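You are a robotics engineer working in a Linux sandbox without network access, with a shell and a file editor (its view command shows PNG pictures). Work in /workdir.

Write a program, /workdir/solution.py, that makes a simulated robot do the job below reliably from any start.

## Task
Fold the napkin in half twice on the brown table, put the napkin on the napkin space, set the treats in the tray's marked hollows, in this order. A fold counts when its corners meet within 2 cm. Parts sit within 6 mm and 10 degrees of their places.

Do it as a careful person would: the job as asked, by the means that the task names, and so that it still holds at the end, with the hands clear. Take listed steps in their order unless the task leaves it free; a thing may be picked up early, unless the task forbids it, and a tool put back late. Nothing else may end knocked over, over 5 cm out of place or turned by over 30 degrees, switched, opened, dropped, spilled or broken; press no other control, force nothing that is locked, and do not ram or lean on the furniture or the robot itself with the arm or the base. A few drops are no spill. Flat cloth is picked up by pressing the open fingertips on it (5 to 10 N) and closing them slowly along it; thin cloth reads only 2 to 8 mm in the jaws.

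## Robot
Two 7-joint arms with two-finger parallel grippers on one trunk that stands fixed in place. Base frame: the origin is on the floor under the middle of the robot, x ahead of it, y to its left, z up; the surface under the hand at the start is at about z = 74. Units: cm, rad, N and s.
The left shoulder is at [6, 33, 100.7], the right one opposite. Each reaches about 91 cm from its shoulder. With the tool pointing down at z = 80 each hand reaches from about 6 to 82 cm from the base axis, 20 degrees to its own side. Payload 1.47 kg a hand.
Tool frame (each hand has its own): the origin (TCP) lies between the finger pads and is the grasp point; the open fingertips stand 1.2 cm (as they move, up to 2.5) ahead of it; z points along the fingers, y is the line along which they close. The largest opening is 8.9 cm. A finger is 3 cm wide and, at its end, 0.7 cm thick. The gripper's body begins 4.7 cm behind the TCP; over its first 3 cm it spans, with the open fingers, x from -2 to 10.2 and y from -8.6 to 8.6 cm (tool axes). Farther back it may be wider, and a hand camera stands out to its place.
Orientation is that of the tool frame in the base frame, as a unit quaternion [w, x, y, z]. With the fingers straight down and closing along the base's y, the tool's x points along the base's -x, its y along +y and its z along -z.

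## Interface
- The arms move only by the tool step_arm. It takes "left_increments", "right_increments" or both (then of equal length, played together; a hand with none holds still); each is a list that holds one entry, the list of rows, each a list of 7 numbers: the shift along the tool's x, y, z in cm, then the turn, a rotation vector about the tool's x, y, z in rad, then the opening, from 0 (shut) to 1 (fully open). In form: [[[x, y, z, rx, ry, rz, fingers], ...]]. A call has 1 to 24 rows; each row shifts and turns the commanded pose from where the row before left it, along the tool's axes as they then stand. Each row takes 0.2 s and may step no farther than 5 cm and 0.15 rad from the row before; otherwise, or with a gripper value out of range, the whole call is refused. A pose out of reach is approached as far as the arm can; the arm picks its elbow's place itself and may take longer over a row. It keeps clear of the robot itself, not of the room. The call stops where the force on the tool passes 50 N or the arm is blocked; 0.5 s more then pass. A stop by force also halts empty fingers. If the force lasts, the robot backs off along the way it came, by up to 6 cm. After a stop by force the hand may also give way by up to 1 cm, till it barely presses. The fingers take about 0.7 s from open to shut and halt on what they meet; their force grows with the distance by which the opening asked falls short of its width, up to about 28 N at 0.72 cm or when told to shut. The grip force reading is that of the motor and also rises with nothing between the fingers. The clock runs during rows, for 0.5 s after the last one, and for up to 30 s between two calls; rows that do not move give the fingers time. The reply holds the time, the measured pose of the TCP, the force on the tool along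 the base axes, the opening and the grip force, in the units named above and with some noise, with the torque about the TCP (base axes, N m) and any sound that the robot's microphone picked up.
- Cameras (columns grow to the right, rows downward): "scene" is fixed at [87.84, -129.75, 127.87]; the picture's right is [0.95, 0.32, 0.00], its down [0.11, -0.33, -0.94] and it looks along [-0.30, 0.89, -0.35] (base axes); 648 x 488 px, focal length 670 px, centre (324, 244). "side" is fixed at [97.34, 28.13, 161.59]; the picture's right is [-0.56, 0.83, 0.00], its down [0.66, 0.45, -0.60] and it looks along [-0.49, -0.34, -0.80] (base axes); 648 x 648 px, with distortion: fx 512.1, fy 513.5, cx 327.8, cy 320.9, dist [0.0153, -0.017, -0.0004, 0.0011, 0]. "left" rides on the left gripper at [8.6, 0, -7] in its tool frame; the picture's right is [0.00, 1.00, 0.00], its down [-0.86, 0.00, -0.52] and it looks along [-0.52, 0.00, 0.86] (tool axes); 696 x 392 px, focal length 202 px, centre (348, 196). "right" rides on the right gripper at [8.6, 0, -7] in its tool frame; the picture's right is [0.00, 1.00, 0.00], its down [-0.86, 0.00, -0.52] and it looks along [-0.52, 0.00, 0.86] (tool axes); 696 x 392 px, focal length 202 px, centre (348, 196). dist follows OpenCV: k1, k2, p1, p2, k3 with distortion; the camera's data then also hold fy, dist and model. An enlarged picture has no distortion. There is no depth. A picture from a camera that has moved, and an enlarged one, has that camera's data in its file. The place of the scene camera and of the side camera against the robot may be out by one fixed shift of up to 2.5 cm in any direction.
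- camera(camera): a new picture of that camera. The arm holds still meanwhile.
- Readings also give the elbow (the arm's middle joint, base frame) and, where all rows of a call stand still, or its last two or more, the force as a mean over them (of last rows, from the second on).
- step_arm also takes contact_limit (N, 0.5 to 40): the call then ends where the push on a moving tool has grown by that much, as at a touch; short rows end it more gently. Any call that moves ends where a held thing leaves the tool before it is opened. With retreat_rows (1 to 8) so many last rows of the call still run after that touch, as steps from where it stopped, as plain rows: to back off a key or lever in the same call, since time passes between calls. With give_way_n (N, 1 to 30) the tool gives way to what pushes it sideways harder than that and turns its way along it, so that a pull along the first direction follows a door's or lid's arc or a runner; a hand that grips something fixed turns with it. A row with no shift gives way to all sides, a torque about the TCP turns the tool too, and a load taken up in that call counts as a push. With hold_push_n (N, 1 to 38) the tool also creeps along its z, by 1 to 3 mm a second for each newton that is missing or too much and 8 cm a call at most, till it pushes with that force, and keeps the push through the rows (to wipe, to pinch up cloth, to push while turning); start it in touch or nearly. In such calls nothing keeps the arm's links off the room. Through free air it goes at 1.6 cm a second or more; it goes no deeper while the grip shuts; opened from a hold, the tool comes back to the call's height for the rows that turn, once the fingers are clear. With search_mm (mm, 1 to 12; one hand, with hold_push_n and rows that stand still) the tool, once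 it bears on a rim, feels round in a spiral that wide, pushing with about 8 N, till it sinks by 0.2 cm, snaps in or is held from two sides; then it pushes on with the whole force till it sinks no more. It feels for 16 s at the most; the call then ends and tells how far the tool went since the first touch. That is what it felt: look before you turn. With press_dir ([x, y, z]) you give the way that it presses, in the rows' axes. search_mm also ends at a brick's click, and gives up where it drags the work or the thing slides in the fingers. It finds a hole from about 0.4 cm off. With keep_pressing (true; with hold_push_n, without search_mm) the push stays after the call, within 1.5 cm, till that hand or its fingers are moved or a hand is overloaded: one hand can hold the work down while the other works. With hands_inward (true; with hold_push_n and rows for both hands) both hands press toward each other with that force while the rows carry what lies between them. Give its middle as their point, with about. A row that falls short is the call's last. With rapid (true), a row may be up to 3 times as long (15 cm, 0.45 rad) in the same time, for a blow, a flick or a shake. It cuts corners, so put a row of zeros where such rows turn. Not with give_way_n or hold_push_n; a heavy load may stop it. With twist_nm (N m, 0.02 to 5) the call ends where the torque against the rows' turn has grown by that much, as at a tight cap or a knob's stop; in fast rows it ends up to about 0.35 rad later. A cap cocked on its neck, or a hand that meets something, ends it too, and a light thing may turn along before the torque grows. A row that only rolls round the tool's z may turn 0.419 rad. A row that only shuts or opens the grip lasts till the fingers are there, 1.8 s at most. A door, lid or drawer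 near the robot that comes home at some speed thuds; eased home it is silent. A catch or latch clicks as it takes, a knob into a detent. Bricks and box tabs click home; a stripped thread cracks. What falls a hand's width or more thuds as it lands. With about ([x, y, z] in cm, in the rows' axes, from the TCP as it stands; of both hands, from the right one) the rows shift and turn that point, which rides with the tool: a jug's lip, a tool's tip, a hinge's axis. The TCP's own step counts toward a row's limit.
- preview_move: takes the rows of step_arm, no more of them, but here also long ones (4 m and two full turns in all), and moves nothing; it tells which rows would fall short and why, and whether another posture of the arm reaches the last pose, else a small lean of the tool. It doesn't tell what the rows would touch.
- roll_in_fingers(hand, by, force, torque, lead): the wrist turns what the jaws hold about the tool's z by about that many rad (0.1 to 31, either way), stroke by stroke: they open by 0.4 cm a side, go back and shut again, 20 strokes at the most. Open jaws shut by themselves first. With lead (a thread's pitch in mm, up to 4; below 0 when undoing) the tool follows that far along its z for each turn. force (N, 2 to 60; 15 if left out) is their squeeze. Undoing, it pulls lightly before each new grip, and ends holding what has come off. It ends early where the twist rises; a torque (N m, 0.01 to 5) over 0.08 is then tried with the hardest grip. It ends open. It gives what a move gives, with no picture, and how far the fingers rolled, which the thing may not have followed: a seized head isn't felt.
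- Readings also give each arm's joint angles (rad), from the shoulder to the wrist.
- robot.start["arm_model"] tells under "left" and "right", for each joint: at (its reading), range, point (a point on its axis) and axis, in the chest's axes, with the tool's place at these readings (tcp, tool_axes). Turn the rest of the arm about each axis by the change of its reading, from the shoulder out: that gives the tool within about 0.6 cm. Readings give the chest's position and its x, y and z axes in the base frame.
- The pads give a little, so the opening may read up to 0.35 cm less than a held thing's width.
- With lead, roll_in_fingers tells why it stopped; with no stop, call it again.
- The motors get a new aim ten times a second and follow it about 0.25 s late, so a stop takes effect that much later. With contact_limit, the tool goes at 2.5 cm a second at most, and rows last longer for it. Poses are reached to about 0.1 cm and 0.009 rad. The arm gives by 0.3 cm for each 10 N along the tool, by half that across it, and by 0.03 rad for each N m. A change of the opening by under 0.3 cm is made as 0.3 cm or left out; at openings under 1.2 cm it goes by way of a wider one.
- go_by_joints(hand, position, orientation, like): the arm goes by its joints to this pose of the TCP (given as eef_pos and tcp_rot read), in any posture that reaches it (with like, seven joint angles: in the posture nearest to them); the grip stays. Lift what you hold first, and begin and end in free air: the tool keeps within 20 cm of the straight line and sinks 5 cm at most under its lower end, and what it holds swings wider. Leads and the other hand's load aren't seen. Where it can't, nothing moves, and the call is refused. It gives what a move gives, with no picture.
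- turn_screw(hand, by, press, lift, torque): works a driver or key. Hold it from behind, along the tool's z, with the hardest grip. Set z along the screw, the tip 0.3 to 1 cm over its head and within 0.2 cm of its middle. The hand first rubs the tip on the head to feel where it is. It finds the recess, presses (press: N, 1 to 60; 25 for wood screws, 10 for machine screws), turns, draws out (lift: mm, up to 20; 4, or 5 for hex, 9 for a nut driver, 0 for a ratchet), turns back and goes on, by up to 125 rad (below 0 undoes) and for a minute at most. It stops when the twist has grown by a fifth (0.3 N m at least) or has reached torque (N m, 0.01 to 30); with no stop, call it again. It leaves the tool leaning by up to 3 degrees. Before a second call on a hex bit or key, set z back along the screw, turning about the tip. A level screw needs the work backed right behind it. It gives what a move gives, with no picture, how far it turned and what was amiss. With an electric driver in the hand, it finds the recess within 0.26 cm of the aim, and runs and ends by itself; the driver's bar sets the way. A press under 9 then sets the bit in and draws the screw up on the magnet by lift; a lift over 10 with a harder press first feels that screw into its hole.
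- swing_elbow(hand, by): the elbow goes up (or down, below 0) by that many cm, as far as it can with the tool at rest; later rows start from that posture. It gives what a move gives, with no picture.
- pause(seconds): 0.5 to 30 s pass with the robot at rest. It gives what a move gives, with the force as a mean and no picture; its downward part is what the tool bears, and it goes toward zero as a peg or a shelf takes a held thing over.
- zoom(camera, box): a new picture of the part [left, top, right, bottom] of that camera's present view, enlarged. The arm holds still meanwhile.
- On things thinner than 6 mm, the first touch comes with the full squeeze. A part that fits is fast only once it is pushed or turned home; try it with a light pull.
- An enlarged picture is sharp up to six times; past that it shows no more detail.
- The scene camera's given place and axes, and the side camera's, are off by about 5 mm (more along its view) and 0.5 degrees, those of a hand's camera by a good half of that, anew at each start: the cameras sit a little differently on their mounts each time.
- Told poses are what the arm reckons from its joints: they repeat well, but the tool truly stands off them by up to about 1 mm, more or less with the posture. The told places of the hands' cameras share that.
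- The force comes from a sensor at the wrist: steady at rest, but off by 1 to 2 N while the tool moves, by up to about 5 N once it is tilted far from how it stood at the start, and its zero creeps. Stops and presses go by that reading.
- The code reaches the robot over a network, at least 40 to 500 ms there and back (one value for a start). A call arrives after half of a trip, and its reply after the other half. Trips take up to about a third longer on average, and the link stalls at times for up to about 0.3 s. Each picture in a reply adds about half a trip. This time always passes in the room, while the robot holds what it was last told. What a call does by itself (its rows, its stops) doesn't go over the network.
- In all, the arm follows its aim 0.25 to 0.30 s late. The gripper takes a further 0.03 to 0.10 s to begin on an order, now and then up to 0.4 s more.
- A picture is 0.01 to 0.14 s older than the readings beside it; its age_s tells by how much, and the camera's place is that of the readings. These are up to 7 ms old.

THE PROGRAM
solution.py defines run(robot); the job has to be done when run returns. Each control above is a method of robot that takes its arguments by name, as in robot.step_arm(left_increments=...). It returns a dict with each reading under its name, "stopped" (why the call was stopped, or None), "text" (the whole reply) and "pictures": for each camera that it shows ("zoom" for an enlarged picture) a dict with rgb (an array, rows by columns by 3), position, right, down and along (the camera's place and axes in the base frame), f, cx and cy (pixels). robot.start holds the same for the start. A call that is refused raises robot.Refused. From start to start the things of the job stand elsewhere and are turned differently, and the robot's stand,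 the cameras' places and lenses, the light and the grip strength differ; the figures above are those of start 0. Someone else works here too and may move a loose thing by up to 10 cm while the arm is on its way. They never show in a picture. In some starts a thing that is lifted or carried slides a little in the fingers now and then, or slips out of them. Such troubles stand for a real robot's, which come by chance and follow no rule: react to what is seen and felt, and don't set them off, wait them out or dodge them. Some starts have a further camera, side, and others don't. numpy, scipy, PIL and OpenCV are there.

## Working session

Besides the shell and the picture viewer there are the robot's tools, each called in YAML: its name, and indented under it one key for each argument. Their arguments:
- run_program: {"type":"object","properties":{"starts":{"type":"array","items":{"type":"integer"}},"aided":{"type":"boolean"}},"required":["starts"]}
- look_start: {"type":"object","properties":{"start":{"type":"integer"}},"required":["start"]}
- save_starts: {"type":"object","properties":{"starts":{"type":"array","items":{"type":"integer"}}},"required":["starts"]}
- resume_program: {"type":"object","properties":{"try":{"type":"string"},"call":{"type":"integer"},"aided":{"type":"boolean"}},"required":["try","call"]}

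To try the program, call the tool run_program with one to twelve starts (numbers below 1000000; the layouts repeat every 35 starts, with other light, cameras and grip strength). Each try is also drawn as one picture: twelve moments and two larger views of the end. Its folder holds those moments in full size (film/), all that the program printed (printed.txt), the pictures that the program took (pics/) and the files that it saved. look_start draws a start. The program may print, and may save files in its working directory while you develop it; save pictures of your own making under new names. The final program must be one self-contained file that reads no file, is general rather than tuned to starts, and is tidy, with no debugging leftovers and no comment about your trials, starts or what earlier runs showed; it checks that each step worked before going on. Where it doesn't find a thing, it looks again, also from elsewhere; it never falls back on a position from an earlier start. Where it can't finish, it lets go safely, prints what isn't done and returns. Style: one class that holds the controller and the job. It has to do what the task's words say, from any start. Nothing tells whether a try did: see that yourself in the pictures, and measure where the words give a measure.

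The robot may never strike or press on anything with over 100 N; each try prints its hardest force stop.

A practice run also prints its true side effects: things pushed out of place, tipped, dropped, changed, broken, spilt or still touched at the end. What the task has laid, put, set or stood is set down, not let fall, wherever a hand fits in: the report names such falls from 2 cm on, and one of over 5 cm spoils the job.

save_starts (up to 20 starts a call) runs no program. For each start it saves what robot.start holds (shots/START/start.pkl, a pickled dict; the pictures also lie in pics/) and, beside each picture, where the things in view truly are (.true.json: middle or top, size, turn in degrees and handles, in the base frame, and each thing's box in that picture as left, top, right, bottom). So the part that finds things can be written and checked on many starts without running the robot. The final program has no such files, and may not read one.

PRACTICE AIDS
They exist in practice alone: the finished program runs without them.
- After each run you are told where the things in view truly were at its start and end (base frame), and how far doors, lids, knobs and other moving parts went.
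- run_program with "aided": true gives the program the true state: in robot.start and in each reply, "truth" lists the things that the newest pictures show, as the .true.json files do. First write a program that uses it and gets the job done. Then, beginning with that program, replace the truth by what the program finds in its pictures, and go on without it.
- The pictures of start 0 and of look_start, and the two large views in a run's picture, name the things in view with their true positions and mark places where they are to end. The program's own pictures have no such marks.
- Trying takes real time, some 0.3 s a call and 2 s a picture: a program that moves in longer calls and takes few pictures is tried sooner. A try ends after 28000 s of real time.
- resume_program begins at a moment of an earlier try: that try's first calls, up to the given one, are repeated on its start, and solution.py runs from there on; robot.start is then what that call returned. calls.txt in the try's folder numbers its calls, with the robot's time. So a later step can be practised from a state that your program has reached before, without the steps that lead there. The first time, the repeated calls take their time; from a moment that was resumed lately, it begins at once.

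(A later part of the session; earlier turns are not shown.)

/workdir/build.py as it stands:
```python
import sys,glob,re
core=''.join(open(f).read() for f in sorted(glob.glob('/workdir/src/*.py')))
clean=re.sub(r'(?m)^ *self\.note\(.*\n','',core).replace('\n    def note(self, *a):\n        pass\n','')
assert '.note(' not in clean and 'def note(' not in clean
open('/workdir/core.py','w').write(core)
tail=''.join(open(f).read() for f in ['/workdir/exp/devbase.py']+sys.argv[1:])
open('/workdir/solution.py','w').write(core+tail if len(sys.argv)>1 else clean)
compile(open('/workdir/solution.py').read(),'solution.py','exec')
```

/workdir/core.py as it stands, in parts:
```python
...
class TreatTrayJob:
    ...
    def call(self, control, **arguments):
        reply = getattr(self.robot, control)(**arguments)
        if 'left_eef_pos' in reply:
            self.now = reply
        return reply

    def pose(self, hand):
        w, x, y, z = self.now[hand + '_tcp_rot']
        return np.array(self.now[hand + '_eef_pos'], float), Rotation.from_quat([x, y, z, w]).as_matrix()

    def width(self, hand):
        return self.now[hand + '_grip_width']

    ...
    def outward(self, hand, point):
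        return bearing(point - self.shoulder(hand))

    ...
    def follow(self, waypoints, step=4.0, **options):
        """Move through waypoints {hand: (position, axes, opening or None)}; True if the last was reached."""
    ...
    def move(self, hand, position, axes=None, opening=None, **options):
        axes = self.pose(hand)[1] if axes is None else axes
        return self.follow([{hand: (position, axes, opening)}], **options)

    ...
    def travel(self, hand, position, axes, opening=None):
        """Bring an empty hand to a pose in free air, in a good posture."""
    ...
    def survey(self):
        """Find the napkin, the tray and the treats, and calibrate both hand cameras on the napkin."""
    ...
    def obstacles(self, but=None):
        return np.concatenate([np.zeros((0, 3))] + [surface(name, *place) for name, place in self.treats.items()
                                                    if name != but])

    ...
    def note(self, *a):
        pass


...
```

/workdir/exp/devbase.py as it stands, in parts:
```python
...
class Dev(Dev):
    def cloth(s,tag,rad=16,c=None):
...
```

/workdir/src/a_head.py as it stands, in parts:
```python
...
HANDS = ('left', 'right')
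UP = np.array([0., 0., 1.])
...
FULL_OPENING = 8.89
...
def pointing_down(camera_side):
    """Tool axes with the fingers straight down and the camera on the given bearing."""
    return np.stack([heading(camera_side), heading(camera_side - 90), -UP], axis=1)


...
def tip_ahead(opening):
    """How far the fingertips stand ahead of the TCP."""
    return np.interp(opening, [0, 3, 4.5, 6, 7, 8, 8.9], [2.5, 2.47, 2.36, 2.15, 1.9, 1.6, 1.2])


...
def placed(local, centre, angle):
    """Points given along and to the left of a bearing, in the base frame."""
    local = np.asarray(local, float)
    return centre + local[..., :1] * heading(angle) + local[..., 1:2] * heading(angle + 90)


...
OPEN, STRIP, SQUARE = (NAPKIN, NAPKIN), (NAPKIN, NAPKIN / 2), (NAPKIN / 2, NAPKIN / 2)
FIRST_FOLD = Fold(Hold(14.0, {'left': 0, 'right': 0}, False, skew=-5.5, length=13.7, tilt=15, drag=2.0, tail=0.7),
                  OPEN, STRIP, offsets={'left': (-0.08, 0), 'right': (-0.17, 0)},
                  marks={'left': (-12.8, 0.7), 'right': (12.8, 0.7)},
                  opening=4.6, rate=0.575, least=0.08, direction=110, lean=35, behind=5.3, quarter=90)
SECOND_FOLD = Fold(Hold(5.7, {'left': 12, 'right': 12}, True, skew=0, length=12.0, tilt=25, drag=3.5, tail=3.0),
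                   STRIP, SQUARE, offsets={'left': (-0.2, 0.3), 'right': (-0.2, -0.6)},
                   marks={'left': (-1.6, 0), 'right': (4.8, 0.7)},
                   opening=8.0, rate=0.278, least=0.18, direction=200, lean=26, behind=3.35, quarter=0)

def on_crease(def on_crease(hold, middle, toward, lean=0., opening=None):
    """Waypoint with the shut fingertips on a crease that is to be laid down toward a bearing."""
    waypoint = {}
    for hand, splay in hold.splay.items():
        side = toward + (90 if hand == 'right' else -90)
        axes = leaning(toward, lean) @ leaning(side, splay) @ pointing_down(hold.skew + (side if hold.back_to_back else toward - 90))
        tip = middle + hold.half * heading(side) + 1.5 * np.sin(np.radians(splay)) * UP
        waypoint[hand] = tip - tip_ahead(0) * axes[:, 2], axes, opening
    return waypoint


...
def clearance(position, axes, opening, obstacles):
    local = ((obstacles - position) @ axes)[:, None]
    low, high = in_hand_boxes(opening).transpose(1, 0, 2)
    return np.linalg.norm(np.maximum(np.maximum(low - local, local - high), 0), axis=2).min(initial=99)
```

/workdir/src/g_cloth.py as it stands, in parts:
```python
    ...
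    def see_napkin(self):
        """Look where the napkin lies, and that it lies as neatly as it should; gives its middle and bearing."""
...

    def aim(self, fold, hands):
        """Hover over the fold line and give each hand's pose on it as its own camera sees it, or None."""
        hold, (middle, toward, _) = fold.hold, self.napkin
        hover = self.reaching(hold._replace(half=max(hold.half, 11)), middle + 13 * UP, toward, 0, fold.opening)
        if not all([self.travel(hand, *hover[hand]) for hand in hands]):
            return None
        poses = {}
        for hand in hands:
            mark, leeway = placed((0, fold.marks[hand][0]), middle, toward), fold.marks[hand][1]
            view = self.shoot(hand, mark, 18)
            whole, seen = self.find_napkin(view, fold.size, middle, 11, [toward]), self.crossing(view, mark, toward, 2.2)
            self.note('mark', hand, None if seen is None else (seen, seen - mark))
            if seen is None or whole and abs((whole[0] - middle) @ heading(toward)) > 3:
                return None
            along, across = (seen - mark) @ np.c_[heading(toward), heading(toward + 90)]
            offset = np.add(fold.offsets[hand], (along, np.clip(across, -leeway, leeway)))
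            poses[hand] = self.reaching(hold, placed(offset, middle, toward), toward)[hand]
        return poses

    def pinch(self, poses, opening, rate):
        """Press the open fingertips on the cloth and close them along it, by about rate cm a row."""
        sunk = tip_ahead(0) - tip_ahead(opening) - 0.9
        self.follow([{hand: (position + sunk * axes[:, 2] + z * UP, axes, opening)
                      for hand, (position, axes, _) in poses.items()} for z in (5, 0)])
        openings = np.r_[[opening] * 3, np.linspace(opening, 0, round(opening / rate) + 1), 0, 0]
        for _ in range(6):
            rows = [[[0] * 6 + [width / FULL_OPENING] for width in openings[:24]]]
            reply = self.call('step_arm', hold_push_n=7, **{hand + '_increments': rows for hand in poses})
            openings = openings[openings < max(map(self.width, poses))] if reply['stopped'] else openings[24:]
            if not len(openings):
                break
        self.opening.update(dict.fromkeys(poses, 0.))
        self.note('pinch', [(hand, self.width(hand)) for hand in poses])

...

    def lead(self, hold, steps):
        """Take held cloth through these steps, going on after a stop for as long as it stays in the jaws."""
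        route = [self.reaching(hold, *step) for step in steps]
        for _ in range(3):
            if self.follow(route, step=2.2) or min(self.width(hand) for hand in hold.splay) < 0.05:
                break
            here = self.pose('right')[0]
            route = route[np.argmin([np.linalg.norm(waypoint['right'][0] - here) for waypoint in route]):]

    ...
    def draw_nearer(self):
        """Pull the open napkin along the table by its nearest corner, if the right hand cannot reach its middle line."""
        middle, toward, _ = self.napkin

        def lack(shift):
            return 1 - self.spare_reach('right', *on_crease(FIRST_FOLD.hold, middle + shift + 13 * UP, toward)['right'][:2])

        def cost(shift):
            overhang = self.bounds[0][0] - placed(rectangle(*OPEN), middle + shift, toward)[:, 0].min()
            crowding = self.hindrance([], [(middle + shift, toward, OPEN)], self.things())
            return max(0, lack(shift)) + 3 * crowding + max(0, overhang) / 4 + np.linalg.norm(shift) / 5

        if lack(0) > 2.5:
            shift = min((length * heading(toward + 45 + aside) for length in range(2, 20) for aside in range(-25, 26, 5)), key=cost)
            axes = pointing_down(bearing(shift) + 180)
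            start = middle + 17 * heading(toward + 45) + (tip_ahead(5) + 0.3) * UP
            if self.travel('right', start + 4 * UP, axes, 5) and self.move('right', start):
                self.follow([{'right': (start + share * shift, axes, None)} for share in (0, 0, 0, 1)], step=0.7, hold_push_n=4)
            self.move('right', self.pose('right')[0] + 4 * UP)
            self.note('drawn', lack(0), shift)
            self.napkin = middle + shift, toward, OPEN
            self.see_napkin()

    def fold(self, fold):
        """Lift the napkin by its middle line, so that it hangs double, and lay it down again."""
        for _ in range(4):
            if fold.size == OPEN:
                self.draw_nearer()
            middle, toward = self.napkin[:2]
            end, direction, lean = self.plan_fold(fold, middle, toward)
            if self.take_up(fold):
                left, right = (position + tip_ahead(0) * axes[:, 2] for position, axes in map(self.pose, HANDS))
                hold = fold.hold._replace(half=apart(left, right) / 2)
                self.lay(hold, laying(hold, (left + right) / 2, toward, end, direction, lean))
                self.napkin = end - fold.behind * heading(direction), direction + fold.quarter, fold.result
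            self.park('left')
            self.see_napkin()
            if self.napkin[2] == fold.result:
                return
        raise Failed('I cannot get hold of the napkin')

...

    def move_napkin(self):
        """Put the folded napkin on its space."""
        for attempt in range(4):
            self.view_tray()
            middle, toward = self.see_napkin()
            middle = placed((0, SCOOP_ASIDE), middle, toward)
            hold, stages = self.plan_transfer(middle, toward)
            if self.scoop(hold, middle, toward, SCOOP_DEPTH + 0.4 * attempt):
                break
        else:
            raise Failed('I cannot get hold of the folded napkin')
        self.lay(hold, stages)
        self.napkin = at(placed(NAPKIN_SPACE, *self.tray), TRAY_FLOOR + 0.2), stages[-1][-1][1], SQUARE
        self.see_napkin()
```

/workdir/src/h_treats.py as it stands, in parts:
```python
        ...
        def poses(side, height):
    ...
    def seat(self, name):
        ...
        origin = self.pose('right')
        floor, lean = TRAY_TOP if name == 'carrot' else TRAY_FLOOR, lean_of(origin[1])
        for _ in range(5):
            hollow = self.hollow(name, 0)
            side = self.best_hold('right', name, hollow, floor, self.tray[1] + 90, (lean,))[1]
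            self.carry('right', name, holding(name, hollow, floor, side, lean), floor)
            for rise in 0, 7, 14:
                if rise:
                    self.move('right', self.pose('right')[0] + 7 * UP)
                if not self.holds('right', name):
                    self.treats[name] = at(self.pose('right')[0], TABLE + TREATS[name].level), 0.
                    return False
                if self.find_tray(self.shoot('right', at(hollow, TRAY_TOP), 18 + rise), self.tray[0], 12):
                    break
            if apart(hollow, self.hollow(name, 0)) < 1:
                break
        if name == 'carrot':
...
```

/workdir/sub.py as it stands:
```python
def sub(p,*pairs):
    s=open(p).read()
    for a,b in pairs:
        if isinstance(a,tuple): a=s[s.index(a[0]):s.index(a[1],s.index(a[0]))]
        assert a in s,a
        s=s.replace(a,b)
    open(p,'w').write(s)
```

```bash
cd /workdir && python - <<'E'
from sub import sub
sub('src/a_head.py',('def on_crease(def on_crease(','def on_crease('))
sub('src/g_cloth.py',
 ('def aim(self, fold, hands):','def aim(self, fold):'),
 ('for hand in hands]):\n            return None\n        poses = {}\n        for hand in hands:','for hand in HANDS]):\n            return None\n        poses = {}\n        for hand in HANDS:'),
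 (('    def pinch(self','    def lead('),'''    def press(self, hands, openings, force=7):
        """Press the fingertips on the cloth while the jaws go through these openings, one a row."""
        self.opening.update(dict.fromkeys(hands, openings[-1]))
        for _ in range(6):
            rows = [[[0] * 6 + [width / FULL_OPENING] for width in openings[:24]]]
            reply = self.call('step_arm', hold_push_n=force, **{hand + '_increments': rows for hand in hands})
            openings = openings[openings < max(map(self.width, hands))] if reply['stopped'] else openings[24:]
            if not len(openings):
                break

    def rise(self, hands, height):
        self.follow([{hand: (self.pose(hand)[0] + height * UP, self.pose(hand)[1], None) for hand in hands}])

    def pinch(self, poses, opening, rate):
        """Press the open fingertips on the cloth and close them along it, by about rate cm a row."""
        sunk = tip_ahead(0) - tip_ahead(opening) - 0.9
        self.follow([{hand: (position + sunk * axes[:, 2] + z * UP, axes, opening)
                      for hand, (position, axes, _) in poses.items()} for z in (5, 0)])
        self.press(HANDS, np.r_[[opening] * 3, np.linspace(opening, 0, round(opening / rate) + 1), 0, 0])
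        self.note('pinch', [(hand, self.width(hand)) for hand in poses])

    def take_up(self, fold):
        """Pinch the fold line with both hands; if one misses a layer, both smooth the cloth out again."""
        if not (poses := self.aim(fold)):
            return False
        self.pinch(poses, fold.opening, fold.rate)
        if all(fold.least <= self.width(hand) < 1 for hand in HANDS):
            return True
        self.press(HANDS, np.linspace(1.2, fold.opening + 0.5, 16))
        self.rise(HANDS, 6)
        return False

'''),
 ("self.move('right', self.pose('right')[0] + 4 * UP)","self.rise(['right'], 4)"),
 ("for _ in range(4):\n            if fold.size == OPEN","for _ in range(6):\n            if fold.size == OPEN"),
 ('''    def move_napkin(self):''','''    def pat(self):
        """Press the folded napkin's loose corners flat."""
        middle, angle, _ = self.napkin
        corner = placed((-5.8, 5.8), middle, angle) + tip_ahead(0) * UP
        axes = pointing_down(self.outward('right', corner))
        if clearance(corner, axes, 0, self.obstacles()) > 2 and self.travel('right', corner + 5 * UP, axes, 0):
            self.move('right', corner + 0.6 * UP, step=1.5)
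            self.press(['right'], np.zeros(6))
            self.rise(['right'], 7)

    def move_napkin(self):'''),
 ('''stages[-1][-1][1], SQUARE
        self.see_napkin()''','''stages[-1][-1][1], SQUARE
        self.pat()
        self.see_napkin()'''))
sub('src/h_treats.py',("self.move('right', self.pose('right')[0] + 7 * UP)","self.rise(['right'], 7)"))
E
cat > exp/miss.py <<'E'
class Dev(Dev):
    force=None
    def lead(s,hold,steps): TreatTrayJob.lead(s,hold,steps)
    def take_up(s,fold):
        if s.force==fold.size:
            s.force=None; s.note('FORCED')
            if fold.size==OPEN: return super().take_up(fold._replace(rate=.278,least=5))
            s.weak=True
            try: return super().take_up(fold._replace(least=5))
            finally: s.weak=False
        return super().take_up(fold)
    weak=False
    def press(s,hands,openings,force=7):
        super().press(hands,openings,4.5 if s.weak and openings[-1]==0 else force)
    def pat(s):
        s.cloth('laid',13); super().pat()
@guarded
def run(j):
    j.force=[OPEN,STRIP,None][j.start_no//35%3]; j.note('VAR',{OPEN:'m1',STRIP:'m2',None:'no'}[j.force])
    try:
        j.survey(); j.fold(FIRST_FOLD); j.fold(SECOND_FOLD); j.move_napkin()
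    finally: print(j.start_no//35%3,*j.gaps,'real %.0f'%(time.time()-j.t0))
E
python build.py exp/miss.py && python -c "
for k,ls in (60,[0,3,5,7,8,12]),(61,[4,6]),(62,[21,24,26,28]): print(k%3,[k*35+l for l in ls])"
```

```text
0 [2100, 2103, 2105, 2107, 2108, 2112]
1 [2139, 2141]
2 [2191, 2194, 2196, 2198]
```

run_program:
  starts: [2100,2103,2105,2107,2108,2112,2139,2141,2191,2194,2196,2198]
  aided: true

```text
start 2100: the program ran to its end; ended at 161 s after 66 calls; force stops 0; side effects: none; picture: runs/061_start2100/film.png
truly, at the start (base frame, cm): napkin middle [50.6, 17.4, 74.2], its own corners [[34.8, 33.2, 74.0], [34.2, 2.1, 74.0], [66.2, 1.1, 74.1], [66.8, 33.1, 74.0]], 100% lying open; brown table top [66.0, -5.0, 74.0], turned -90.0 degrees; napkin space top [47.1, -22.0, 74.8], turned -94.0 degrees; wooden treat tray middle [46.5, -31.1, 74.9], turned -94.0 degrees; small milk bottle middle [65.7, -58.3, 79.2], turned 145.0 degrees; mince pie middle [78.3, -30.0, 75.4], turned -69.0 degrees; small orange middle [68.8, -30.3, 76.2], turned 134.0 degrees; small apple middle [78.0, -13.7, 76.4], turned -91.0 degrees; carrot middle [64.8, -11.9, 75.1], turned 25.0 degrees
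truly, at the end (base frame, cm): napkin middle [53.2, 11.0, 74.9], its own corners [[64.6, 23.3, 74.1], [35.9, 12.9, 74.0], [53.3, -4.2, 74.5], [65.3, 20.0, 74.0]], 51% lying open; brown table top [66.0, -5.0, 74.0], turned -90.0 degrees; napkin space top [47.1, -22.0, 74.8], turned -94.0 degrees; wooden treat tray middle [46.5, -31.1, 74.9], turned -94.0 degrees; small milk bottle middle [65.7, -58.3, 79.2], turned 145.0 degrees; mince pie middle [78.3, -30.0, 75.4], turned -69.0 degrees; small orange middle [68.8, -30.3, 76.2], turned 134.0 degrees; small apple middle [78.0, -13.7, 76.4], turned -91.0 degrees; carrot middle [64.8, -11.9, 75.1], turned 25.0 degrees
0 open 43.6 strip 24.4 real 293
EXC Failed('I do not see the napkin lie flat with its corners together')

start 2103: the program ran to its end; ended at 244 s after 140 calls; force stops 0; side effects: none; picture: runs/061_start2103/film.png
truly, at the start (base frame, cm): napkin middle [44.7, 30.1, 74.2], its own corners [[27.3, 44.2, 74.0], [30.0, 13.2, 74.0], [61.9, 15.6, 74.1], [59.2, 47.4, 74.0]], 100% lying open; brown table top [61.0, 5.0, 74.0], turned -90.0 degrees; napkin space top [42.1, -15.2, 74.8], turned -92.0 degrees; wooden treat tray middle [41.8, -24.3, 74.9], turned -92.0 degrees; small milk bottle middle [68.8, -18.4, 79.2], turned 52.0 degrees; mince pie middle [59.8, -11.5, 75.4], turned -129.0 degrees; small orange middle [69.5, -33.1, 76.2], turned 64.0 degrees; small apple middle [73.4, 6.1, 76.4], turned -31.0 degrees; carrot middle [64.9, 1.6, 75.1], turned 8.0 degrees; white greeting card middle [87.0, -41.0, 79.3], turned -106.0 degrees
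truly, at the end (base frame, cm): napkin middle [49.9, 17.6, 74.7], its own corners [[64.5, 25.1, 74.1], [35.8, 13.8, 74.2], [33.2, 16.7, 74.5], [62.1, 27.9, 76.0]], 45% lying open; brown table top [61.0, 5.0, 74.0], turned -90.0 degrees; napkin space top [42.1, -15.2, 74.8], turned -92.0 degrees; wooden treat tray middle [41.8, -24.3, 74.9], turned -92.0 degrees; small milk bottle middle [68.8, -18.4, 79.2], turned 52.0 degrees; mince pie middle [59.8, -11.5, 75.4], turned -129.0 degrees; small orange middle [69.5, -33.1, 76.2], turned 64.0 degrees; small apple middle [73.4, 6.1, 76.4], turned -31.0 degrees; carrot middle [64.9, 1.6, 75.1], turned 8.0 degrees
0 open 43.4 strip 4.1 strip 4.1 strip 4.1 strip 4.1 strip 4.1 strip 4.1 strip 4.1 real 364
EXC Failed('I cannot get hold of the napkin')

start 2105: the program ran to its end; ended at 279 s after 124 calls; force stops 0; side effects: none; picture: runs/061_start2105/film.png
truly, at the start (base frame, cm): napkin middle [58.3, 21.1, 74.2], its own corners [[47.5, 40.7, 74.0], [38.4, 11.0, 74.0], [68.8, 1.2, 74.1], [78.2, 31.7, 74.0]], 100% lying open; brown table top [71.0, -5.0, 74.0], turned -90.0 degrees; napkin space top [52.2, -12.9, 74.8], turned -90.0 degrees; wooden treat tray middle [52.3, -22.0, 74.9], turned -90.0 degrees; small milk bottle middle [65.3, -48.9, 79.2], turned -101.0 degrees; mince pie middle [85.8, -33.3, 75.4], turned -131.0 degrees; small orange middle [77.8, -24.0, 76.2], turned -39.0 degrees; small apple middle [67.6, -60.7, 76.4], turned 44.0 degrees; carrot middle [68.9, -15.4, 75.1], turned -10.0 degrees
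truly, at the end (base frame, cm): napkin middle [52.4, -13.2, 75.2], its own corners [[57.8, -4.9, 74.8], [57.9, -6.5, 75.1], [59.0, -5.7, 74.8], [59.9, -6.3, 74.8]], 22% lying open; brown table top [71.0, -5.0, 74.0], turned -90.0 degrees; napkin space top [52.2, -12.9, 74.8], turned -90.0 degrees; wooden treat tray middle [52.3, -22.0, 74.9], turned -90.0 degrees; small milk bottle middle [65.3, -48.9, 79.2], turned -101.0 degrees; mince pie middle [85.8, -33.3, 75.4], turned -131.0 degrees; small orange middle [77.8, -24.0, 76.2], turned -39.0 degrees; small apple middle [67.6, -60.7, 76.4], turned 44.0 degrees; carrot middle [68.9, -15.4, 75.1], turned -10.0 degrees
0 open 43.4 open 41.9 strip 1.5 square 2.3 square 2.3 laid 2.5 tray 2.5 real 840

start 2107: the program ran to its end; ended at 284 s after 115 calls; force stops 0; side effects: none; picture: runs/061_start2107/film.png
truly, at the start (base frame, cm): napkin middle [56.4, 20.9, 74.2], its own corners [[35.8, 29.6, 74.0], [47.0, 0.6, 74.0], [77.0, 11.8, 74.1], [65.4, 41.6, 74.0]], 100% lying open; brown table top [66.0, -5.0, 74.0], turned -90.0 degrees; napkin space top [44.4, -21.4, 74.8], turned -87.0 degrees; wooden treat tray middle [44.8, -30.5, 74.9], turned -87.0 degrees; small milk bottle middle [65.6, -55.0, 79.2], turned 137.0 degrees; mince pie middle [64.4, -28.0, 75.4], turned -146.0 degrees; small orange middle [66.1, -45.3, 76.2], turned 88.0 degrees; small apple middle [81.1, -13.1, 76.4], turned 45.0 degrees; carrot middle [69.7, -16.3, 75.1], turned -17.0 degrees
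truly, at the end (base frame, cm): napkin middle [44.5, -21.5, 75.4], its own corners [[51.0, -13.6, 75.4], [49.9, -14.8, 75.1], [51.4, -14.1, 74.8], [51.3, -14.3, 75.3]], 20% lying open; brown table top [66.0, -5.0, 74.0], turned -90.0 degrees; napkin space top [44.4, -21.4, 74.8], turned -87.0 degrees; wooden treat tray middle [44.8, -30.5, 74.9], turned -87.0 degrees; small milk bottle middle [65.6, -55.0, 79.2], turned 137.0 degrees; mince pie middle [64.4, -28.0, 75.4], turned -146.0 degrees; small orange middle [66.1, -45.3, 76.2], turned 88.0 degrees; small apple middle [81.1, -13.1, 76.4], turned 45.0 degrees; carrot middle [69.7, -16.3, 75.1], turned -17.0 degrees
0 open 43.6 open 42.5 strip 0.9 square 1.1 square 1.1 laid 1.8 tray 1.7 real 844

start 2108: the program ran to its end; ended at 134 s after 66 calls; force stops 0; side effects: none; picture: runs/061_start2108/film.png
truly, at the start (base frame, cm): napkin middle [52.6, 33.0, 74.2], its own corners [[36.1, 48.1, 74.0], [37.0, 17.0, 74.0], [68.9, 17.5, 74.1], [68.0, 49.5, 74.0]], 100% lying open; brown table top [61.0, 10.0, 74.0], turned -90.0 degrees; napkin space top [41.5, -7.8, 74.8], turned -89.0 degrees; wooden treat tray middle [41.7, -17.0, 74.9], turned -89.0 degrees; small milk bottle middle [73.7, -14.8, 79.2], turned -47.0 degrees; mince pie middle [62.7, -14.3, 75.4], turned -149.0 degrees; small orange middle [74.8, -29.2, 76.2], turned 154.0 degrees; small apple middle [75.5, 5.7, 76.4], turned 9.0 degrees; carrot middle [65.5, -0.7, 75.1], turned 36.0 degrees
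truly, at the end (base frame, cm): napkin middle [50.0, 25.8, 74.7], its own corners [[64.1, 32.6, 74.0], [36.9, 16.9, 74.0], [45.3, 8.9, 74.9], [66.8, 28.0, 74.0]], 50% lying open; brown table top [61.0, 10.0, 74.0], turned -90.0 degrees; napkin space top [41.5, -7.8, 74.8], turned -89.0 degrees; wooden treat tray middle [41.7, -17.0, 74.9], turned -89.0 degrees; small milk bottle middle [73.7, -14.8, 79.2], turned -47.0 degrees; mince pie middle [62.7, -14.3, 75.4], turned -149.0 degrees; small orange middle [74.8, -29.2, 76.2], turned 154.0 degrees; small apple middle [75.5, 5.7, 76.4], turned 9.0 degrees; carrot middle [65.5, -0.7, 75.1], turned 36.0 degrees
0 open 43.4 strip 11.6 real 258
EXC Failed('I do not see the napkin lie flat with its corners together')

start 2112: the program ran to its end; ended at 160 s after 70 calls; force stops 0; side effects: none; picture: runs/061_start2112/film.png
truly, at the start (base frame, cm): napkin middle [48.8, 35.9, 74.2], its own corners [[31.1, 49.6, 74.0], [34.5, 18.6, 74.0], [66.4, 21.8, 74.1], [62.8, 53.5, 74.0]], 100% lying open; brown table top [66.0, 10.0, 74.0], turned -90.0 degrees; napkin space top [44.3, 1.4, 74.8], turned -89.0 degrees; wooden treat tray middle [44.5, -7.8, 74.9], turned -89.0 degrees; small milk bottle middle [81.0, -2.7, 79.2], turned -122.0 degrees; mince pie middle [78.7, -17.0, 75.4], turned -76.0 degrees; small orange middle [61.8, -37.7, 76.2], turned 35.0 degrees; small apple middle [66.8, -17.0, 76.4], turned 43.0 degrees; carrot middle [67.4, -1.9, 75.1], turned 27.0 degrees
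truly, at the end (base frame, cm): napkin middle [49.9, 29.0, 74.8], its own corners [[62.2, 40.8, 74.1], [31.7, 33.5, 74.0], [48.7, 13.6, 75.2], [63.3, 35.3, 74.0]], 57% lying open; brown table top [66.0, 10.0, 74.0], turned -90.0 degrees; napkin space top [44.3, 1.4, 74.8], turned -89.0 degrees; wooden treat tray middle [44.5, -7.8, 74.9], turned -89.0 degrees; small milk bottle middle [81.0, -2.7, 79.2], turned -122.0 degrees; mince pie middle [78.7, -17.0, 75.4], turned -76.0 degrees; small orange middle [61.8, -37.7, 76.2], turned 35.0 degrees; small apple middle [66.8, -17.0, 76.4], turned 43.0 degrees; carrot middle [67.4, -1.9, 75.1], turned 27.0 degrees
0 open 43.1 strip 26.2 real 262
EXC Failed('I do not see the napkin lie flat with its corners together')

start 2139: the program ran to its end; ended at 131 s after 67 calls; force stops 0; side effects: none; picture: runs/061_start2139/film.png
truly, at the start (base frame, cm): napkin middle [47.6, 19.6, 74.2], its own corners [[37.4, 39.5, 74.0], [27.4, 10.0, 74.0], [57.5, -0.6, 74.1], [67.8, 29.7, 74.0]], 100% lying open; brown table top [61.0, -5.0, 74.0], turned -90.0 degrees; napkin space top [41.6, -18.1, 74.8], turned -90.0 degrees; wooden treat tray middle [41.6, -27.2, 74.9], turned -90.0 degrees; small milk bottle middle [67.2, -25.6, 79.2], turned 177.0 degrees; mince pie middle [73.5, -44.6, 75.4], turned 123.0 degrees; small orange middle [60.3, -48.5, 76.2], turned 57.0 degrees; small apple middle [58.7, -37.7, 76.4], turned -168.0 degrees; carrot middle [69.2, -11.1, 75.1], turned 17.0 degrees
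truly, at the end (base frame, cm): napkin middle [49.3, 13.3, 74.4], its own corners [[64.4, 11.0, 74.0], [38.1, 2.2, 74.0], [38.0, 2.0, 74.1], [64.9, 11.9, 74.0]], 42% lying open; brown table top [61.0, -5.0, 74.0], turned -90.0 degrees; napkin space top [41.6, -18.1, 74.8], turned -90.0 degrees; wooden treat tray middle [41.6, -27.2, 74.9], turned -90.0 degrees; small milk bottle middle [67.2, -25.6, 79.2], turned 177.0 degrees; mince pie middle [73.5, -44.6, 75.4], turned 123.0 degrees; small orange middle [60.3, -48.5, 76.2], turned 57.0 degrees; small apple middle [58.7, -37.7, 76.4], turned -168.0 degrees; carrot middle [69.2, -11.1, 75.1], turned 17.0 degrees
1 strip 0.5 strip 1.0 real 272
EXC Failed('I do not see the napkin lie flat with its corners together')

start 2141: the program ran to its end; ended at 147 s after 67 calls; force stops 0; side effects: none; picture: runs/061_start2141/film.png
truly, at the start (base frame, cm): napkin middle [46.8, 30.6, 74.2], its own corners [[32.1, 47.5, 74.0], [29.4, 16.5, 74.0], [61.3, 13.3, 74.1], [64.0, 45.1, 74.0]], 100% lying open; brown table top [61.0, 5.0, 74.0], turned -90.0 degrees; napkin space top [43.3, -34.4, 74.8], turned 94.0 degrees; wooden treat tray middle [42.7, -25.3, 74.9], turned 94.0 degrees; small milk bottle middle [65.0, -17.1, 79.2], turned -48.0 degrees; mince pie middle [49.6, 4.1, 75.4], turned 103.0 degrees; small orange middle [67.1, -28.0, 76.2], turned 45.0 degrees; small apple middle [72.4, -2.2, 76.4], turned 96.0 degrees; carrot middle [65.1, 0.5, 75.1], turned -9.0 degrees
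truly, at the end (base frame, cm): napkin middle [48.5, 21.5, 74.4], its own corners [[65.0, 20.5, 74.2], [38.0, 9.0, 74.0], [37.6, 9.0, 74.1], [64.5, 20.4, 74.3]], 45% lying open; brown table top [61.0, 5.0, 74.0], turned -90.0 degrees; napkin space top [43.3, -34.4, 74.8], turned 94.0 degrees; wooden treat tray middle [42.7, -25.3, 74.9], turned 94.0 degrees; small milk bottle middle [65.0, -17.1, 79.2], turned -48.0 degrees; mince pie middle [49.6, 4.1, 75.4], turned 103.0 degrees; small orange middle [67.1, -28.0, 76.2], turned 45.0 degrees; small apple middle [72.4, -2.2, 76.4], turned 96.0 degrees; carrot middle [65.1, 0.5, 75.1], turned -9.0 degrees
1 strip 0.2 strip 0.5 real 363
EXC Failed('I do not see the napkin lie flat with its corners together')

start 2191: the program ran to its end; ended at 205 s after 100 calls; force stops 0; side effects: none; picture: runs/061_start2191/film.png
truly, at the start (base frame, cm): napkin middle [58.4, 36.6, 74.2], its own corners [[37.9, 45.6, 74.0], [48.7, 16.4, 74.0], [78.8, 27.1, 74.1], [67.8, 57.1, 74.0]], 100% lying open; brown table top [71.0, 10.0, 74.0], turned -90.0 degrees; napkin space top [48.3, -30.0, 74.8], turned 87.0 degrees; wooden treat tray middle [48.8, -20.9, 74.9], turned 87.0 degrees; small milk bottle middle [73.5, -41.7, 79.2], turned -170.0 degrees; mince pie middle [70.3, -4.6, 75.4], turned -76.0 degrees; small orange middle [89.9, -20.7, 76.2], turned 149.0 degrees; small apple middle [72.2, -14.3, 76.4], turned 92.0 degrees; carrot middle [62.0, 7.8, 75.1], turned -27.0 degrees
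truly, at the end (base frame, cm): napkin middle [49.5, -30.5, 75.6], its own corners [[43.3, -38.2, 76.3], [43.1, -36.6, 75.7], [44.3, -38.3, 74.9], [42.5, -37.6, 76.2]], 20% lying open; brown table top [71.0, 10.0, 74.0], turned -90.0 degrees; napkin space top [48.3, -30.0, 74.8], turned 87.0 degrees; wooden treat tray middle [48.8, -20.9, 74.9], turned 87.0 degrees; small milk bottle middle [73.5, -41.7, 79.2], turned -170.0 degrees; mince pie middle [70.3, -4.6, 75.4], turned -76.0 degrees; small orange middle [89.9, -20.7, 76.2], turned 149.0 degrees; small apple middle [72.2, -14.3, 76.4], turned 92.0 degrees; carrot middle [62.0, 7.8, 75.1], turned -27.0 degrees
2 open 45.1 strip 0.6 square 0.9 square 0.9 laid 2.7 tray 2.4 real 673

start 2194: the program ran to its end; ended at 195 s after 91 calls; force stops 0; side effects: none; picture: runs/061_start2194/film.png
truly, at the start (base frame, cm): napkin middle [51.0, 35.8, 74.2], its own corners [[34.9, 51.3, 74.0], [34.9, 20.2, 74.0], [66.9, 19.8, 74.1], [66.9, 51.8, 74.0]], 100% lying open; brown table top [66.0, 10.0, 74.0], turned -90.0 degrees; napkin space top [51.5, -1.7, 74.8], turned -86.0 degrees; wooden treat tray middle [52.1, -10.8, 74.9], turned -86.0 degrees; small milk bottle middle [79.9, -12.1, 79.2], turned -139.0 degrees; mince pie middle [76.1, -23.2, 75.4], turned 170.0 degrees; small orange middle [67.6, -42.3, 76.2], turned -117.0 degrees; small apple middle [78.4, 9.8, 76.4], turned -69.0 degrees; carrot middle [69.5, 0.5, 75.1], turned 9.0 degrees
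truly, at the end (base frame, cm): napkin middle [51.8, -1.3, 75.3], its own corners [[58.7, 6.4, 74.8], [58.6, 5.6, 74.9], [59.6, 5.3, 74.8], [59.1, 6.0, 75.4]], 23% lying open; brown table top [66.0, 10.0, 74.0], turned -90.0 degrees; napkin space top [51.5, -1.7, 74.8], turned -86.0 degrees; wooden treat tray middle [52.1, -10.8, 74.9], turned -86.0 degrees; small milk bottle middle [79.9, -12.1, 79.2], turned -139.0 degrees; mince pie middle [76.1, -23.2, 75.4], turned 170.0 degrees; small orange middle [67.6, -42.3, 76.2], turned -117.0 degrees; small apple middle [78.4, 9.8, 76.4], turned -69.0 degrees; carrot middle [69.5, 0.5, 75.1], turned 9.0 degrees
2 strip 0.4 square 0.8 square 0.8 laid 1.5 tray 1.4 real 598

start 2196: the program ran to its end; ended at 182 s after 90 calls; force stops 0; side effects: none; picture: runs/061_start2196/film.png
truly, at the start (base frame, cm): napkin middle [47.2, 24.8, 74.2], its own corners [[32.7, 41.8, 74.0], [29.7, 10.8, 74.0], [61.5, 7.4, 74.1], [64.6, 39.2, 74.0]], 100% lying open; brown table top [56.0, 0.0, 74.0], turned -90.0 degrees; napkin space top [36.0, -20.8, 74.8], turned -91.0 degrees; wooden treat tray middle [35.8, -29.9, 74.9], turned -91.0 degrees; small milk bottle middle [72.2, -17.8, 79.2], turned -147.0 degrees; mince pie middle [54.6, -6.7, 75.4], turned 169.0 degrees; small orange middle [59.6, -28.9, 76.2], turned 14.0 degrees; small apple middle [72.7, -8.3, 76.4], turned -124.0 degrees; carrot middle [62.8, -3.2, 75.1], turned -8.0 degrees; blue greeting card middle [82.0, 12.0, 79.3], turned -81.0 degrees
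truly, at the end (base frame, cm): napkin middle [35.5, -20.8, 75.4], its own corners [[27.7, -14.2, 74.9], [27.4, -14.1, 74.8], [28.6, -13.1, 74.8], [29.8, -13.1, 75.1]], 23% lying open; brown table top [56.0, 0.0, 74.0], turned -90.0 degrees; napkin space top [36.0, -20.8, 74.8], turned -91.0 degrees; wooden treat tray middle [35.8, -29.9, 74.9], turned -91.0 degrees; small milk bottle middle [72.2, -17.8, 79.2], turned -147.0 degrees; mince pie middle [54.6, -6.7, 75.4], turned 169.0 degrees; small orange middle [59.6, -28.9, 76.2], turned 14.0 degrees; small apple middle [72.7, -8.3, 76.4], turned -124.0 degrees; carrot middle [62.8, -3.2, 75.1], turned -8.0 degrees
2 strip 0.4 square 1.7 square 1.7 laid 2.6 tray 2.6 real 607

start 2198: the program ran to its end; ended at 208 s after 89 calls; force stops 0; side effects: none; picture: runs/061_start2198/film.png
truly, at the start (base frame, cm): napkin middle [57.3, 12.7, 74.2], its own corners [[39.7, 26.6, 74.0], [42.9, -4.4, 74.0], [74.7, -1.6, 74.1], [71.5, 30.2, 74.0]], 100% lying open; brown table top [66.0, -10.0, 74.0], turned -90.0 degrees; napkin space top [45.8, -30.8, 74.8], turned -84.0 degrees; wooden treat tray middle [46.8, -39.9, 74.9], turned -84.0 degrees; small milk bottle middle [77.5, -13.5, 79.2], turned -134.0 degrees; mince pie middle [63.2, -11.4, 75.4], turned -149.0 degrees; small orange middle [68.9, -53.9, 76.2], turned 117.0 degrees; small apple middle [67.6, -25.2, 76.4], turned -160.0 degrees; carrot middle [70.3, -12.4, 75.1], turned -5.0 degrees
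truly, at the end (base frame, cm): napkin middle [45.7, -29.9, 75.3], its own corners [[52.5, -21.6, 74.8], [50.9, -21.7, 74.8], [52.4, -22.9, 74.8], [52.4, -21.8, 74.9]], 23% lying open; brown table top [66.0, -10.0, 74.0], turned -90.0 degrees; napkin space top [45.9, -30.7, 74.8], turned -84.0 degrees; wooden treat tray middle [46.8, -39.9, 74.9], turned -84.0 degrees; small milk bottle middle [77.5, -13.5, 79.2], turned -134.0 degrees; mince pie middle [63.2, -11.4, 75.4], turned -149.0 degrees; small orange middle [68.9, -53.9, 76.2], turned 117.0 degrees; small apple middle [67.6, -25.2, 76.4], turned -160.0 degrees; carrot middle [70.3, -12.4, 75.1], turned -5.0 degrees
2 strip 0.3 square 0.9 square 0.9 laid 1.9 tray 1.9 real 618
```

```bash
cd /workdir && for s in 2100 2103 2108 2112 2139 2105; do echo == $s; grep -v "stray\|expected\|plan" runs/061_start$s/log.txt | cut -c1-165 | head -22 | tail -n +3; done
```

```text
== 2100
24|45 tray 0.99 None
26|51 FORCED
31|64 napkin (32.00 32.00) 0.63 [50.58 17.21 74.  ] 179
31|64 mark left ([50.78 29.91 74.  ] [-0.09 -0.31  0.  ])
32|64 napkin (32.00 32.00) 0.63 [50.37 10.96 74.  ] 179
32|64 mark right ([50.23  4.67 74.  ] [-0.19  0.05  0.  ])
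34|78 pinch ((left 0.17) (right 0.17))
42|95 napkin (32.00 32.00) 0.55 [38.85 17.39 74.  ] 179.00
43|95 CLOTH open gap 43.65 along [  2.8   3.1 -26.5 -27. ] across [-16.2  15.6  16.1 -15.9] z [74.2 74.  74.1 74. ] top 75.20 open 0.96 ctr [-11.9  -0.1   0.2] at [3
48|107 napkin (32.00 32.00) 0.45 [38.91 17.26 74.  ] 179.00
48|107 mark left ([39.26 30.09 74.  ] [ 0.19 -0.1   0.  ])
49|107 napkin (32.00 32.00) 0.43 [38.55 11.14 74.  ] 179.00
49|107 mark right ([38.61  4.82 74.  ] [-0.02  0.23  0.  ])
51|124 pinch ((left 0.17) (right 0.17))
61|153 napkin (32.00 16.00) 0.54 [52.02 11.96 74.  ] 201.11
63|156 napkin (32.00 16.00) 0.52 [52.04 11.96 74.  ] 201.11
65|159 napkin (32.00 16.00) 0.50 [51.96 12.21 74.  ] 199.11
66|159 CLOTH strip gap 24.40 along [-15.6  14.9   4.8 -15.1] across [-6.  -6.6 15.6 -2.6] z [74.1 74.  74.5 74. ] top 78.00 open 0.51 ctr [-0.6  1.4  0.9] at [52.17 
66|159 Traceback (most recent call last): |   File "solution.py", line 1353, in run |     try: f(j) |          ~^^^ |   File "solution.py", line 1400, in run |     j
== 2103
24|38 tray 1.00 None
26|43 FORCED
31|53 napkin (32.00 32.00) 0.62 [43.99 36.09 74.  ] 185
31|53 mark left ([43.49 42.42 74.  ] [-0.39 -0.52  0.  ])
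32|53 napkin (32.00 32.00) 0.61 [45.22 23.95 74.  ] 185
32|53 mark right ([45.69 17.64 74.  ] [-0.42  0.2   0.  ])
34|63 pinch ((left 0.16) (right 0.16))
42|77 napkin (32.00 32.00) 0.50 [56.45 30.8  74.  ] 185.00
43|77 CLOTH open gap 43.44 along [26.3 26.3 -2.8 -3. ] across [-16.2  15.8  16.1 -15.8] z [74.2 74.  74.1 74. ] top 75.40 open 0.94 ctr [11.8 -0.   0.2] at [56.45 30
48|86 napkin (32.00 32.00) 0.40 [56.36 30.39 74.  ] 185.00
48|86 mark left ([55.18 43.11 74.  ] [-0.15 -0.44  0.  ])
49|86 napkin (32.00 32.00) 0.41 [56.96 24.53 74.  ] 185.00
49|86 mark right ([57.23 18.1  74.  ] [-0.33  0.05  0.  ])
51|97 pinch ((left 0.16) (right 0.16))
61|120 napkin (32.00 16.00) 0.57 [49.35 17.62 74.  ] 200.17
62|120 CLOTH strip gap 4.15 along [-16.8  14.   15.5 -15.5] across [-1.8 -1.1 -4.7 -5.3] z [74.1 74.2 74.5 76. ] top 77.60 open 0.45 ctr [-0.5  0.2  0.7] at [49.35 1
67|132 napkin (32.00 16.00) 0.62 [49.47 16.76 74.  ] 200.17
67|132 mark left ([49.12 18.1  74.  ] [ 0.32 -1.02  0.  ])
68|132 napkin (32.00 16.00) 0.44 [49.18 18.27 74.  ] 200.17
68|132 mark right None
== 2108
24|41 tray 0.99 None
26|47 FORCED
31|57 napkin (32.00 32.00) 0.63 [52.47 32.8  74.  ] 181
31|57 mark left ([52.18 45.45 74.  ] [-0.57 -0.41  0.  ])
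32|57 napkin (32.00 32.00) 0.68 [52.38 33.26 74.  ] 181
32|57 mark right ([52.63 20.57 74.  ] [-0.56  0.31  0.  ])
34|77 pinch ((left 0.16) (right 0.20))
42|91 napkin (32.00 32.00) 0.53 [47.03 33.05 74.  ] 181.00
43|91 CLOTH open gap 43.44 along [  8.8   9.1 -20.5 -20.3] across [-16.   15.9  16.1 -15.8] z [74.2 74.  74.1 74. ] top 75.30 open 0.93 ctr [-5.8  0.1  0.2] at [47.0
48|99 napkin (32.00 32.00) 0.42 [41.01 32.6  74.  ] 181.00
48|99 mark left ([47.43 45.22 74.  ] [ 0.62 -0.62  0.  ])
49|99 napkin (32.00 32.00) 0.42 [40.59 33.11 74.  ] 181.00
49|99 mark right ([47.3  20.56 74.  ] [0.04 0.31 0.  ])
51|106 pinch ((left 0.16) (right 0.16))
61|128 napkin (32.00 16.00) 0.49 [45.79 32.16 74.  ] 210.09
63|130 napkin (32.00 16.00) 0.48 [45.85 32.23 74.  ] 210.09
65|133 napkin (32.00 16.00) 0.48 [45.84 32.21 74.  ] 210.09
66|133 CLOTH strip gap 11.63 along [-16.2  15.2  12.  -16.2] across [ 1.3  1.2 12.4  6.6] z [74.  74.  74.9 74. ] top 78.00 open 0.50 ctr [-0.6  0.1  0.7] at [49.44 
66|133 Traceback (most recent call last): |   File "solution.py", line 1353, in run |     try: f(j) |          ~^^^ |   File "solution.py", line 1400, in run |     j
== 2112
24|49 tray 0.96 None
30|61 FORCED
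35|73 napkin (32.00 32.00) 0.65 [47.96 41.97 74.  ] 187
35|73 mark left ([47.26 48.27 74.  ] [ 0.29 -0.24  0.  ])
36|73 napkin (32.00 32.00) 0.61 [49.51 29.71 74.  ] 187
36|73 mark right ([50.19 23.41 74.  ] [0.09 0.31 0.  ])
38|91 pinch ((left 0.17) (right 0.20))
46|107 napkin (32.00 32.00) 0.55 [37.2 35.  74. ] 185.00
47|107 CLOTH open gap 43.14 along [  2.5   3.3 -27.2 -25.8] across [-16.   15.8  15.3 -16. ] z [74.  74.  74.1 74. ] top 75.40 open 0.93 ctr [-11.8  -0.1   0.2] at [
52|118 napkin (32.00 32.00) 0.34 [37.14 34.67 74.  ] 185.00
52|118 mark left ([36.45 47.41 74.  ] [ 0.37 -0.35  0.  ])
53|118 napkin (32.00 32.00) 0.41 [43.98 29.34 74.  ] 185.00
53|118 mark right ([38.31 22.46 74.  ] [-0.01  0.21  0.  ])
55|127 pinch ((left 0.17) (right 0.17))
65|152 napkin (32.00 16.00) 0.50 [48.8  30.53 74.  ] 195.31
67|154 napkin (32.00 16.00) 0.46 [48.86 30.68 74.  ] 195.31
69|158 napkin (32.00 16.00) 0.43 [49.01 30.56 74.  ] 197.31
70|158 CLOTH strip gap 26.20 along [-15.7  15.6   5.3 -15.1] across [-6.2 -8.3 15.8 -0.6] z [74.1 74.  75.2 74. ] top 78.00 open 0.57 ctr [-0.4  1.4  0.8] at [49.07 
70|158 Traceback (most recent call last): |   File "solution.py", line 1353, in run |     try: f(j) |          ~^^^ |   File "solution.py", line 1400, in run |     j
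== 2139
24|42 tray 0.99 None
31|57 napkin (32.00 32.00) 0.65 [49.57 25.51 74.  ] 161
31|57 mark left ([51.63 31.48 74.  ] [0.32 0.1  0.  ])
32|57 napkin (32.00 32.00) 0.60 [45.52 13.56 74.  ] 161
32|57 mark right ([43.44  7.56 74.  ] [0.47 0.38 0.  ])
34|64 pinch ((left 0.15) (right 0.15))
44|85 napkin (32.00 16.00) 0.84 [49.08 13.84 74.  ] 199.73
45|85 CLOTH strip gap 0.51 along [-15.6  16.1  15.8 -16.1] across [8.  7.7 7.5 7.7] z [74.  74.  74.1 74.1] top 75.30 open 0.50 ctr [-0.   0.4  0.2] at [49.08 13.84 
45|85 FORCED
50|96 napkin (32.00 16.00) 0.79 [49.21 13.86 74.  ] 199.73
50|96 mark left ([48.76 15.22 74.  ] [ 0.23 -0.12  0.  ])
51|96 napkin (32.00 16.00) 0.83 [49.13 13.94 74.  ] 199.73
51|96 mark right ([50.76  9.29 74.  ] [ 0.06 -0.03  0.  ])
54|109 pinch ((left 0.25) (right 0.21))
62|124 napkin (32.00 16.00) 0.37 [38.74 10.14 74.  ] 195.73
64|127 napkin (32.00 16.00) 0.38 [38.77 10.19 74.  ] 195.73
66|130 napkin (32.00 16.00) 0.38 [38.72 10.14 74.  ] 195.73
67|130 CLOTH strip gap 1.03 along [-13.5  14.3  14.4 -14.2] across [7.8 7.3 7.4 7.2] z [74.  74.  74.1 74. ] top 76.30 open 0.42 ctr [-0.   0.6  0.4] at [49.08 13.84
67|130 Traceback (most recent call last): |   File "solution.py", line 1353, in run |     try: f(j) |          ~^^^ |   File "solution.py", line 1400, in run |     j
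== 2105
24|44 tray 0.99 None
26|49 FORCED
31|60 napkin (32.00 32.00) 0.64 [59.97 27.02 74.  ] 163
31|60 mark left ([61.85 33.06 74.  ] [-0.12 -0.14  0.  ])
32|60 napkin (32.00 32.00) 0.58 [56.42 15.29 74.  ] 163
32|60 mark right ([54.51  9.27 74.  ] [0.02 0.55 0.  ])
34|73 pinch ((left 0.16) (right 0.16))
42|88 napkin (32.00 32.00) 0.54 [47.16 25.05 74.  ] 161.00
43|88 CLOTH open gap 43.35 along [  2.9   2.6 -27.2 -25.6] across [-15.8  16.1  15.4 -16.5] z [74.2 74.  74.1 74. ] top 75.70 open 0.94 ctr [-11.9  -0.    0.2] at [4
48|98 napkin (32.00 32.00) 0.38 [47.05 24.69 74.  ] 161.00
48|98 mark left ([51.33 36.7  74.  ] [ 0.   -0.46  0.  ])
49|98 napkin (32.00 32.00) 0.41 [45.25 19.1  74.  ] 161.00
49|98 mark right ([43.38 12.96 74.  ] [0.39 0.01 0.  ])
51|110 pinch ((left 0.16) (right 0.00))
59|124 napkin (32.00 32.00) 0.50 [55.4 22.2 74. ] 163.00
60|124 CLOTH open gap 41.90 along [ 11.5  11.5 -16.  -15.6] across [-15.7  15.4  15.9 -16. ] z [74.2 74.  74.1 74. ] top 75.60 open 0.85 ctr [-1.7  0.   0.2] at [55.
65|135 napkin (32.00 32.00) 0.33 [55.11 21.97 74.  ] 163.00
65|135 mark left ([60.29 33.39 74.  ] [ 1.15 -1.05  0.  ])
66|135 napkin (32.00 32.00) 0.38 [55.59 22.34 74.  ] 163.00
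66|135 mark right ([52.79  9.88 74.  ] [ 1.13 -0.08  0.  ])
```

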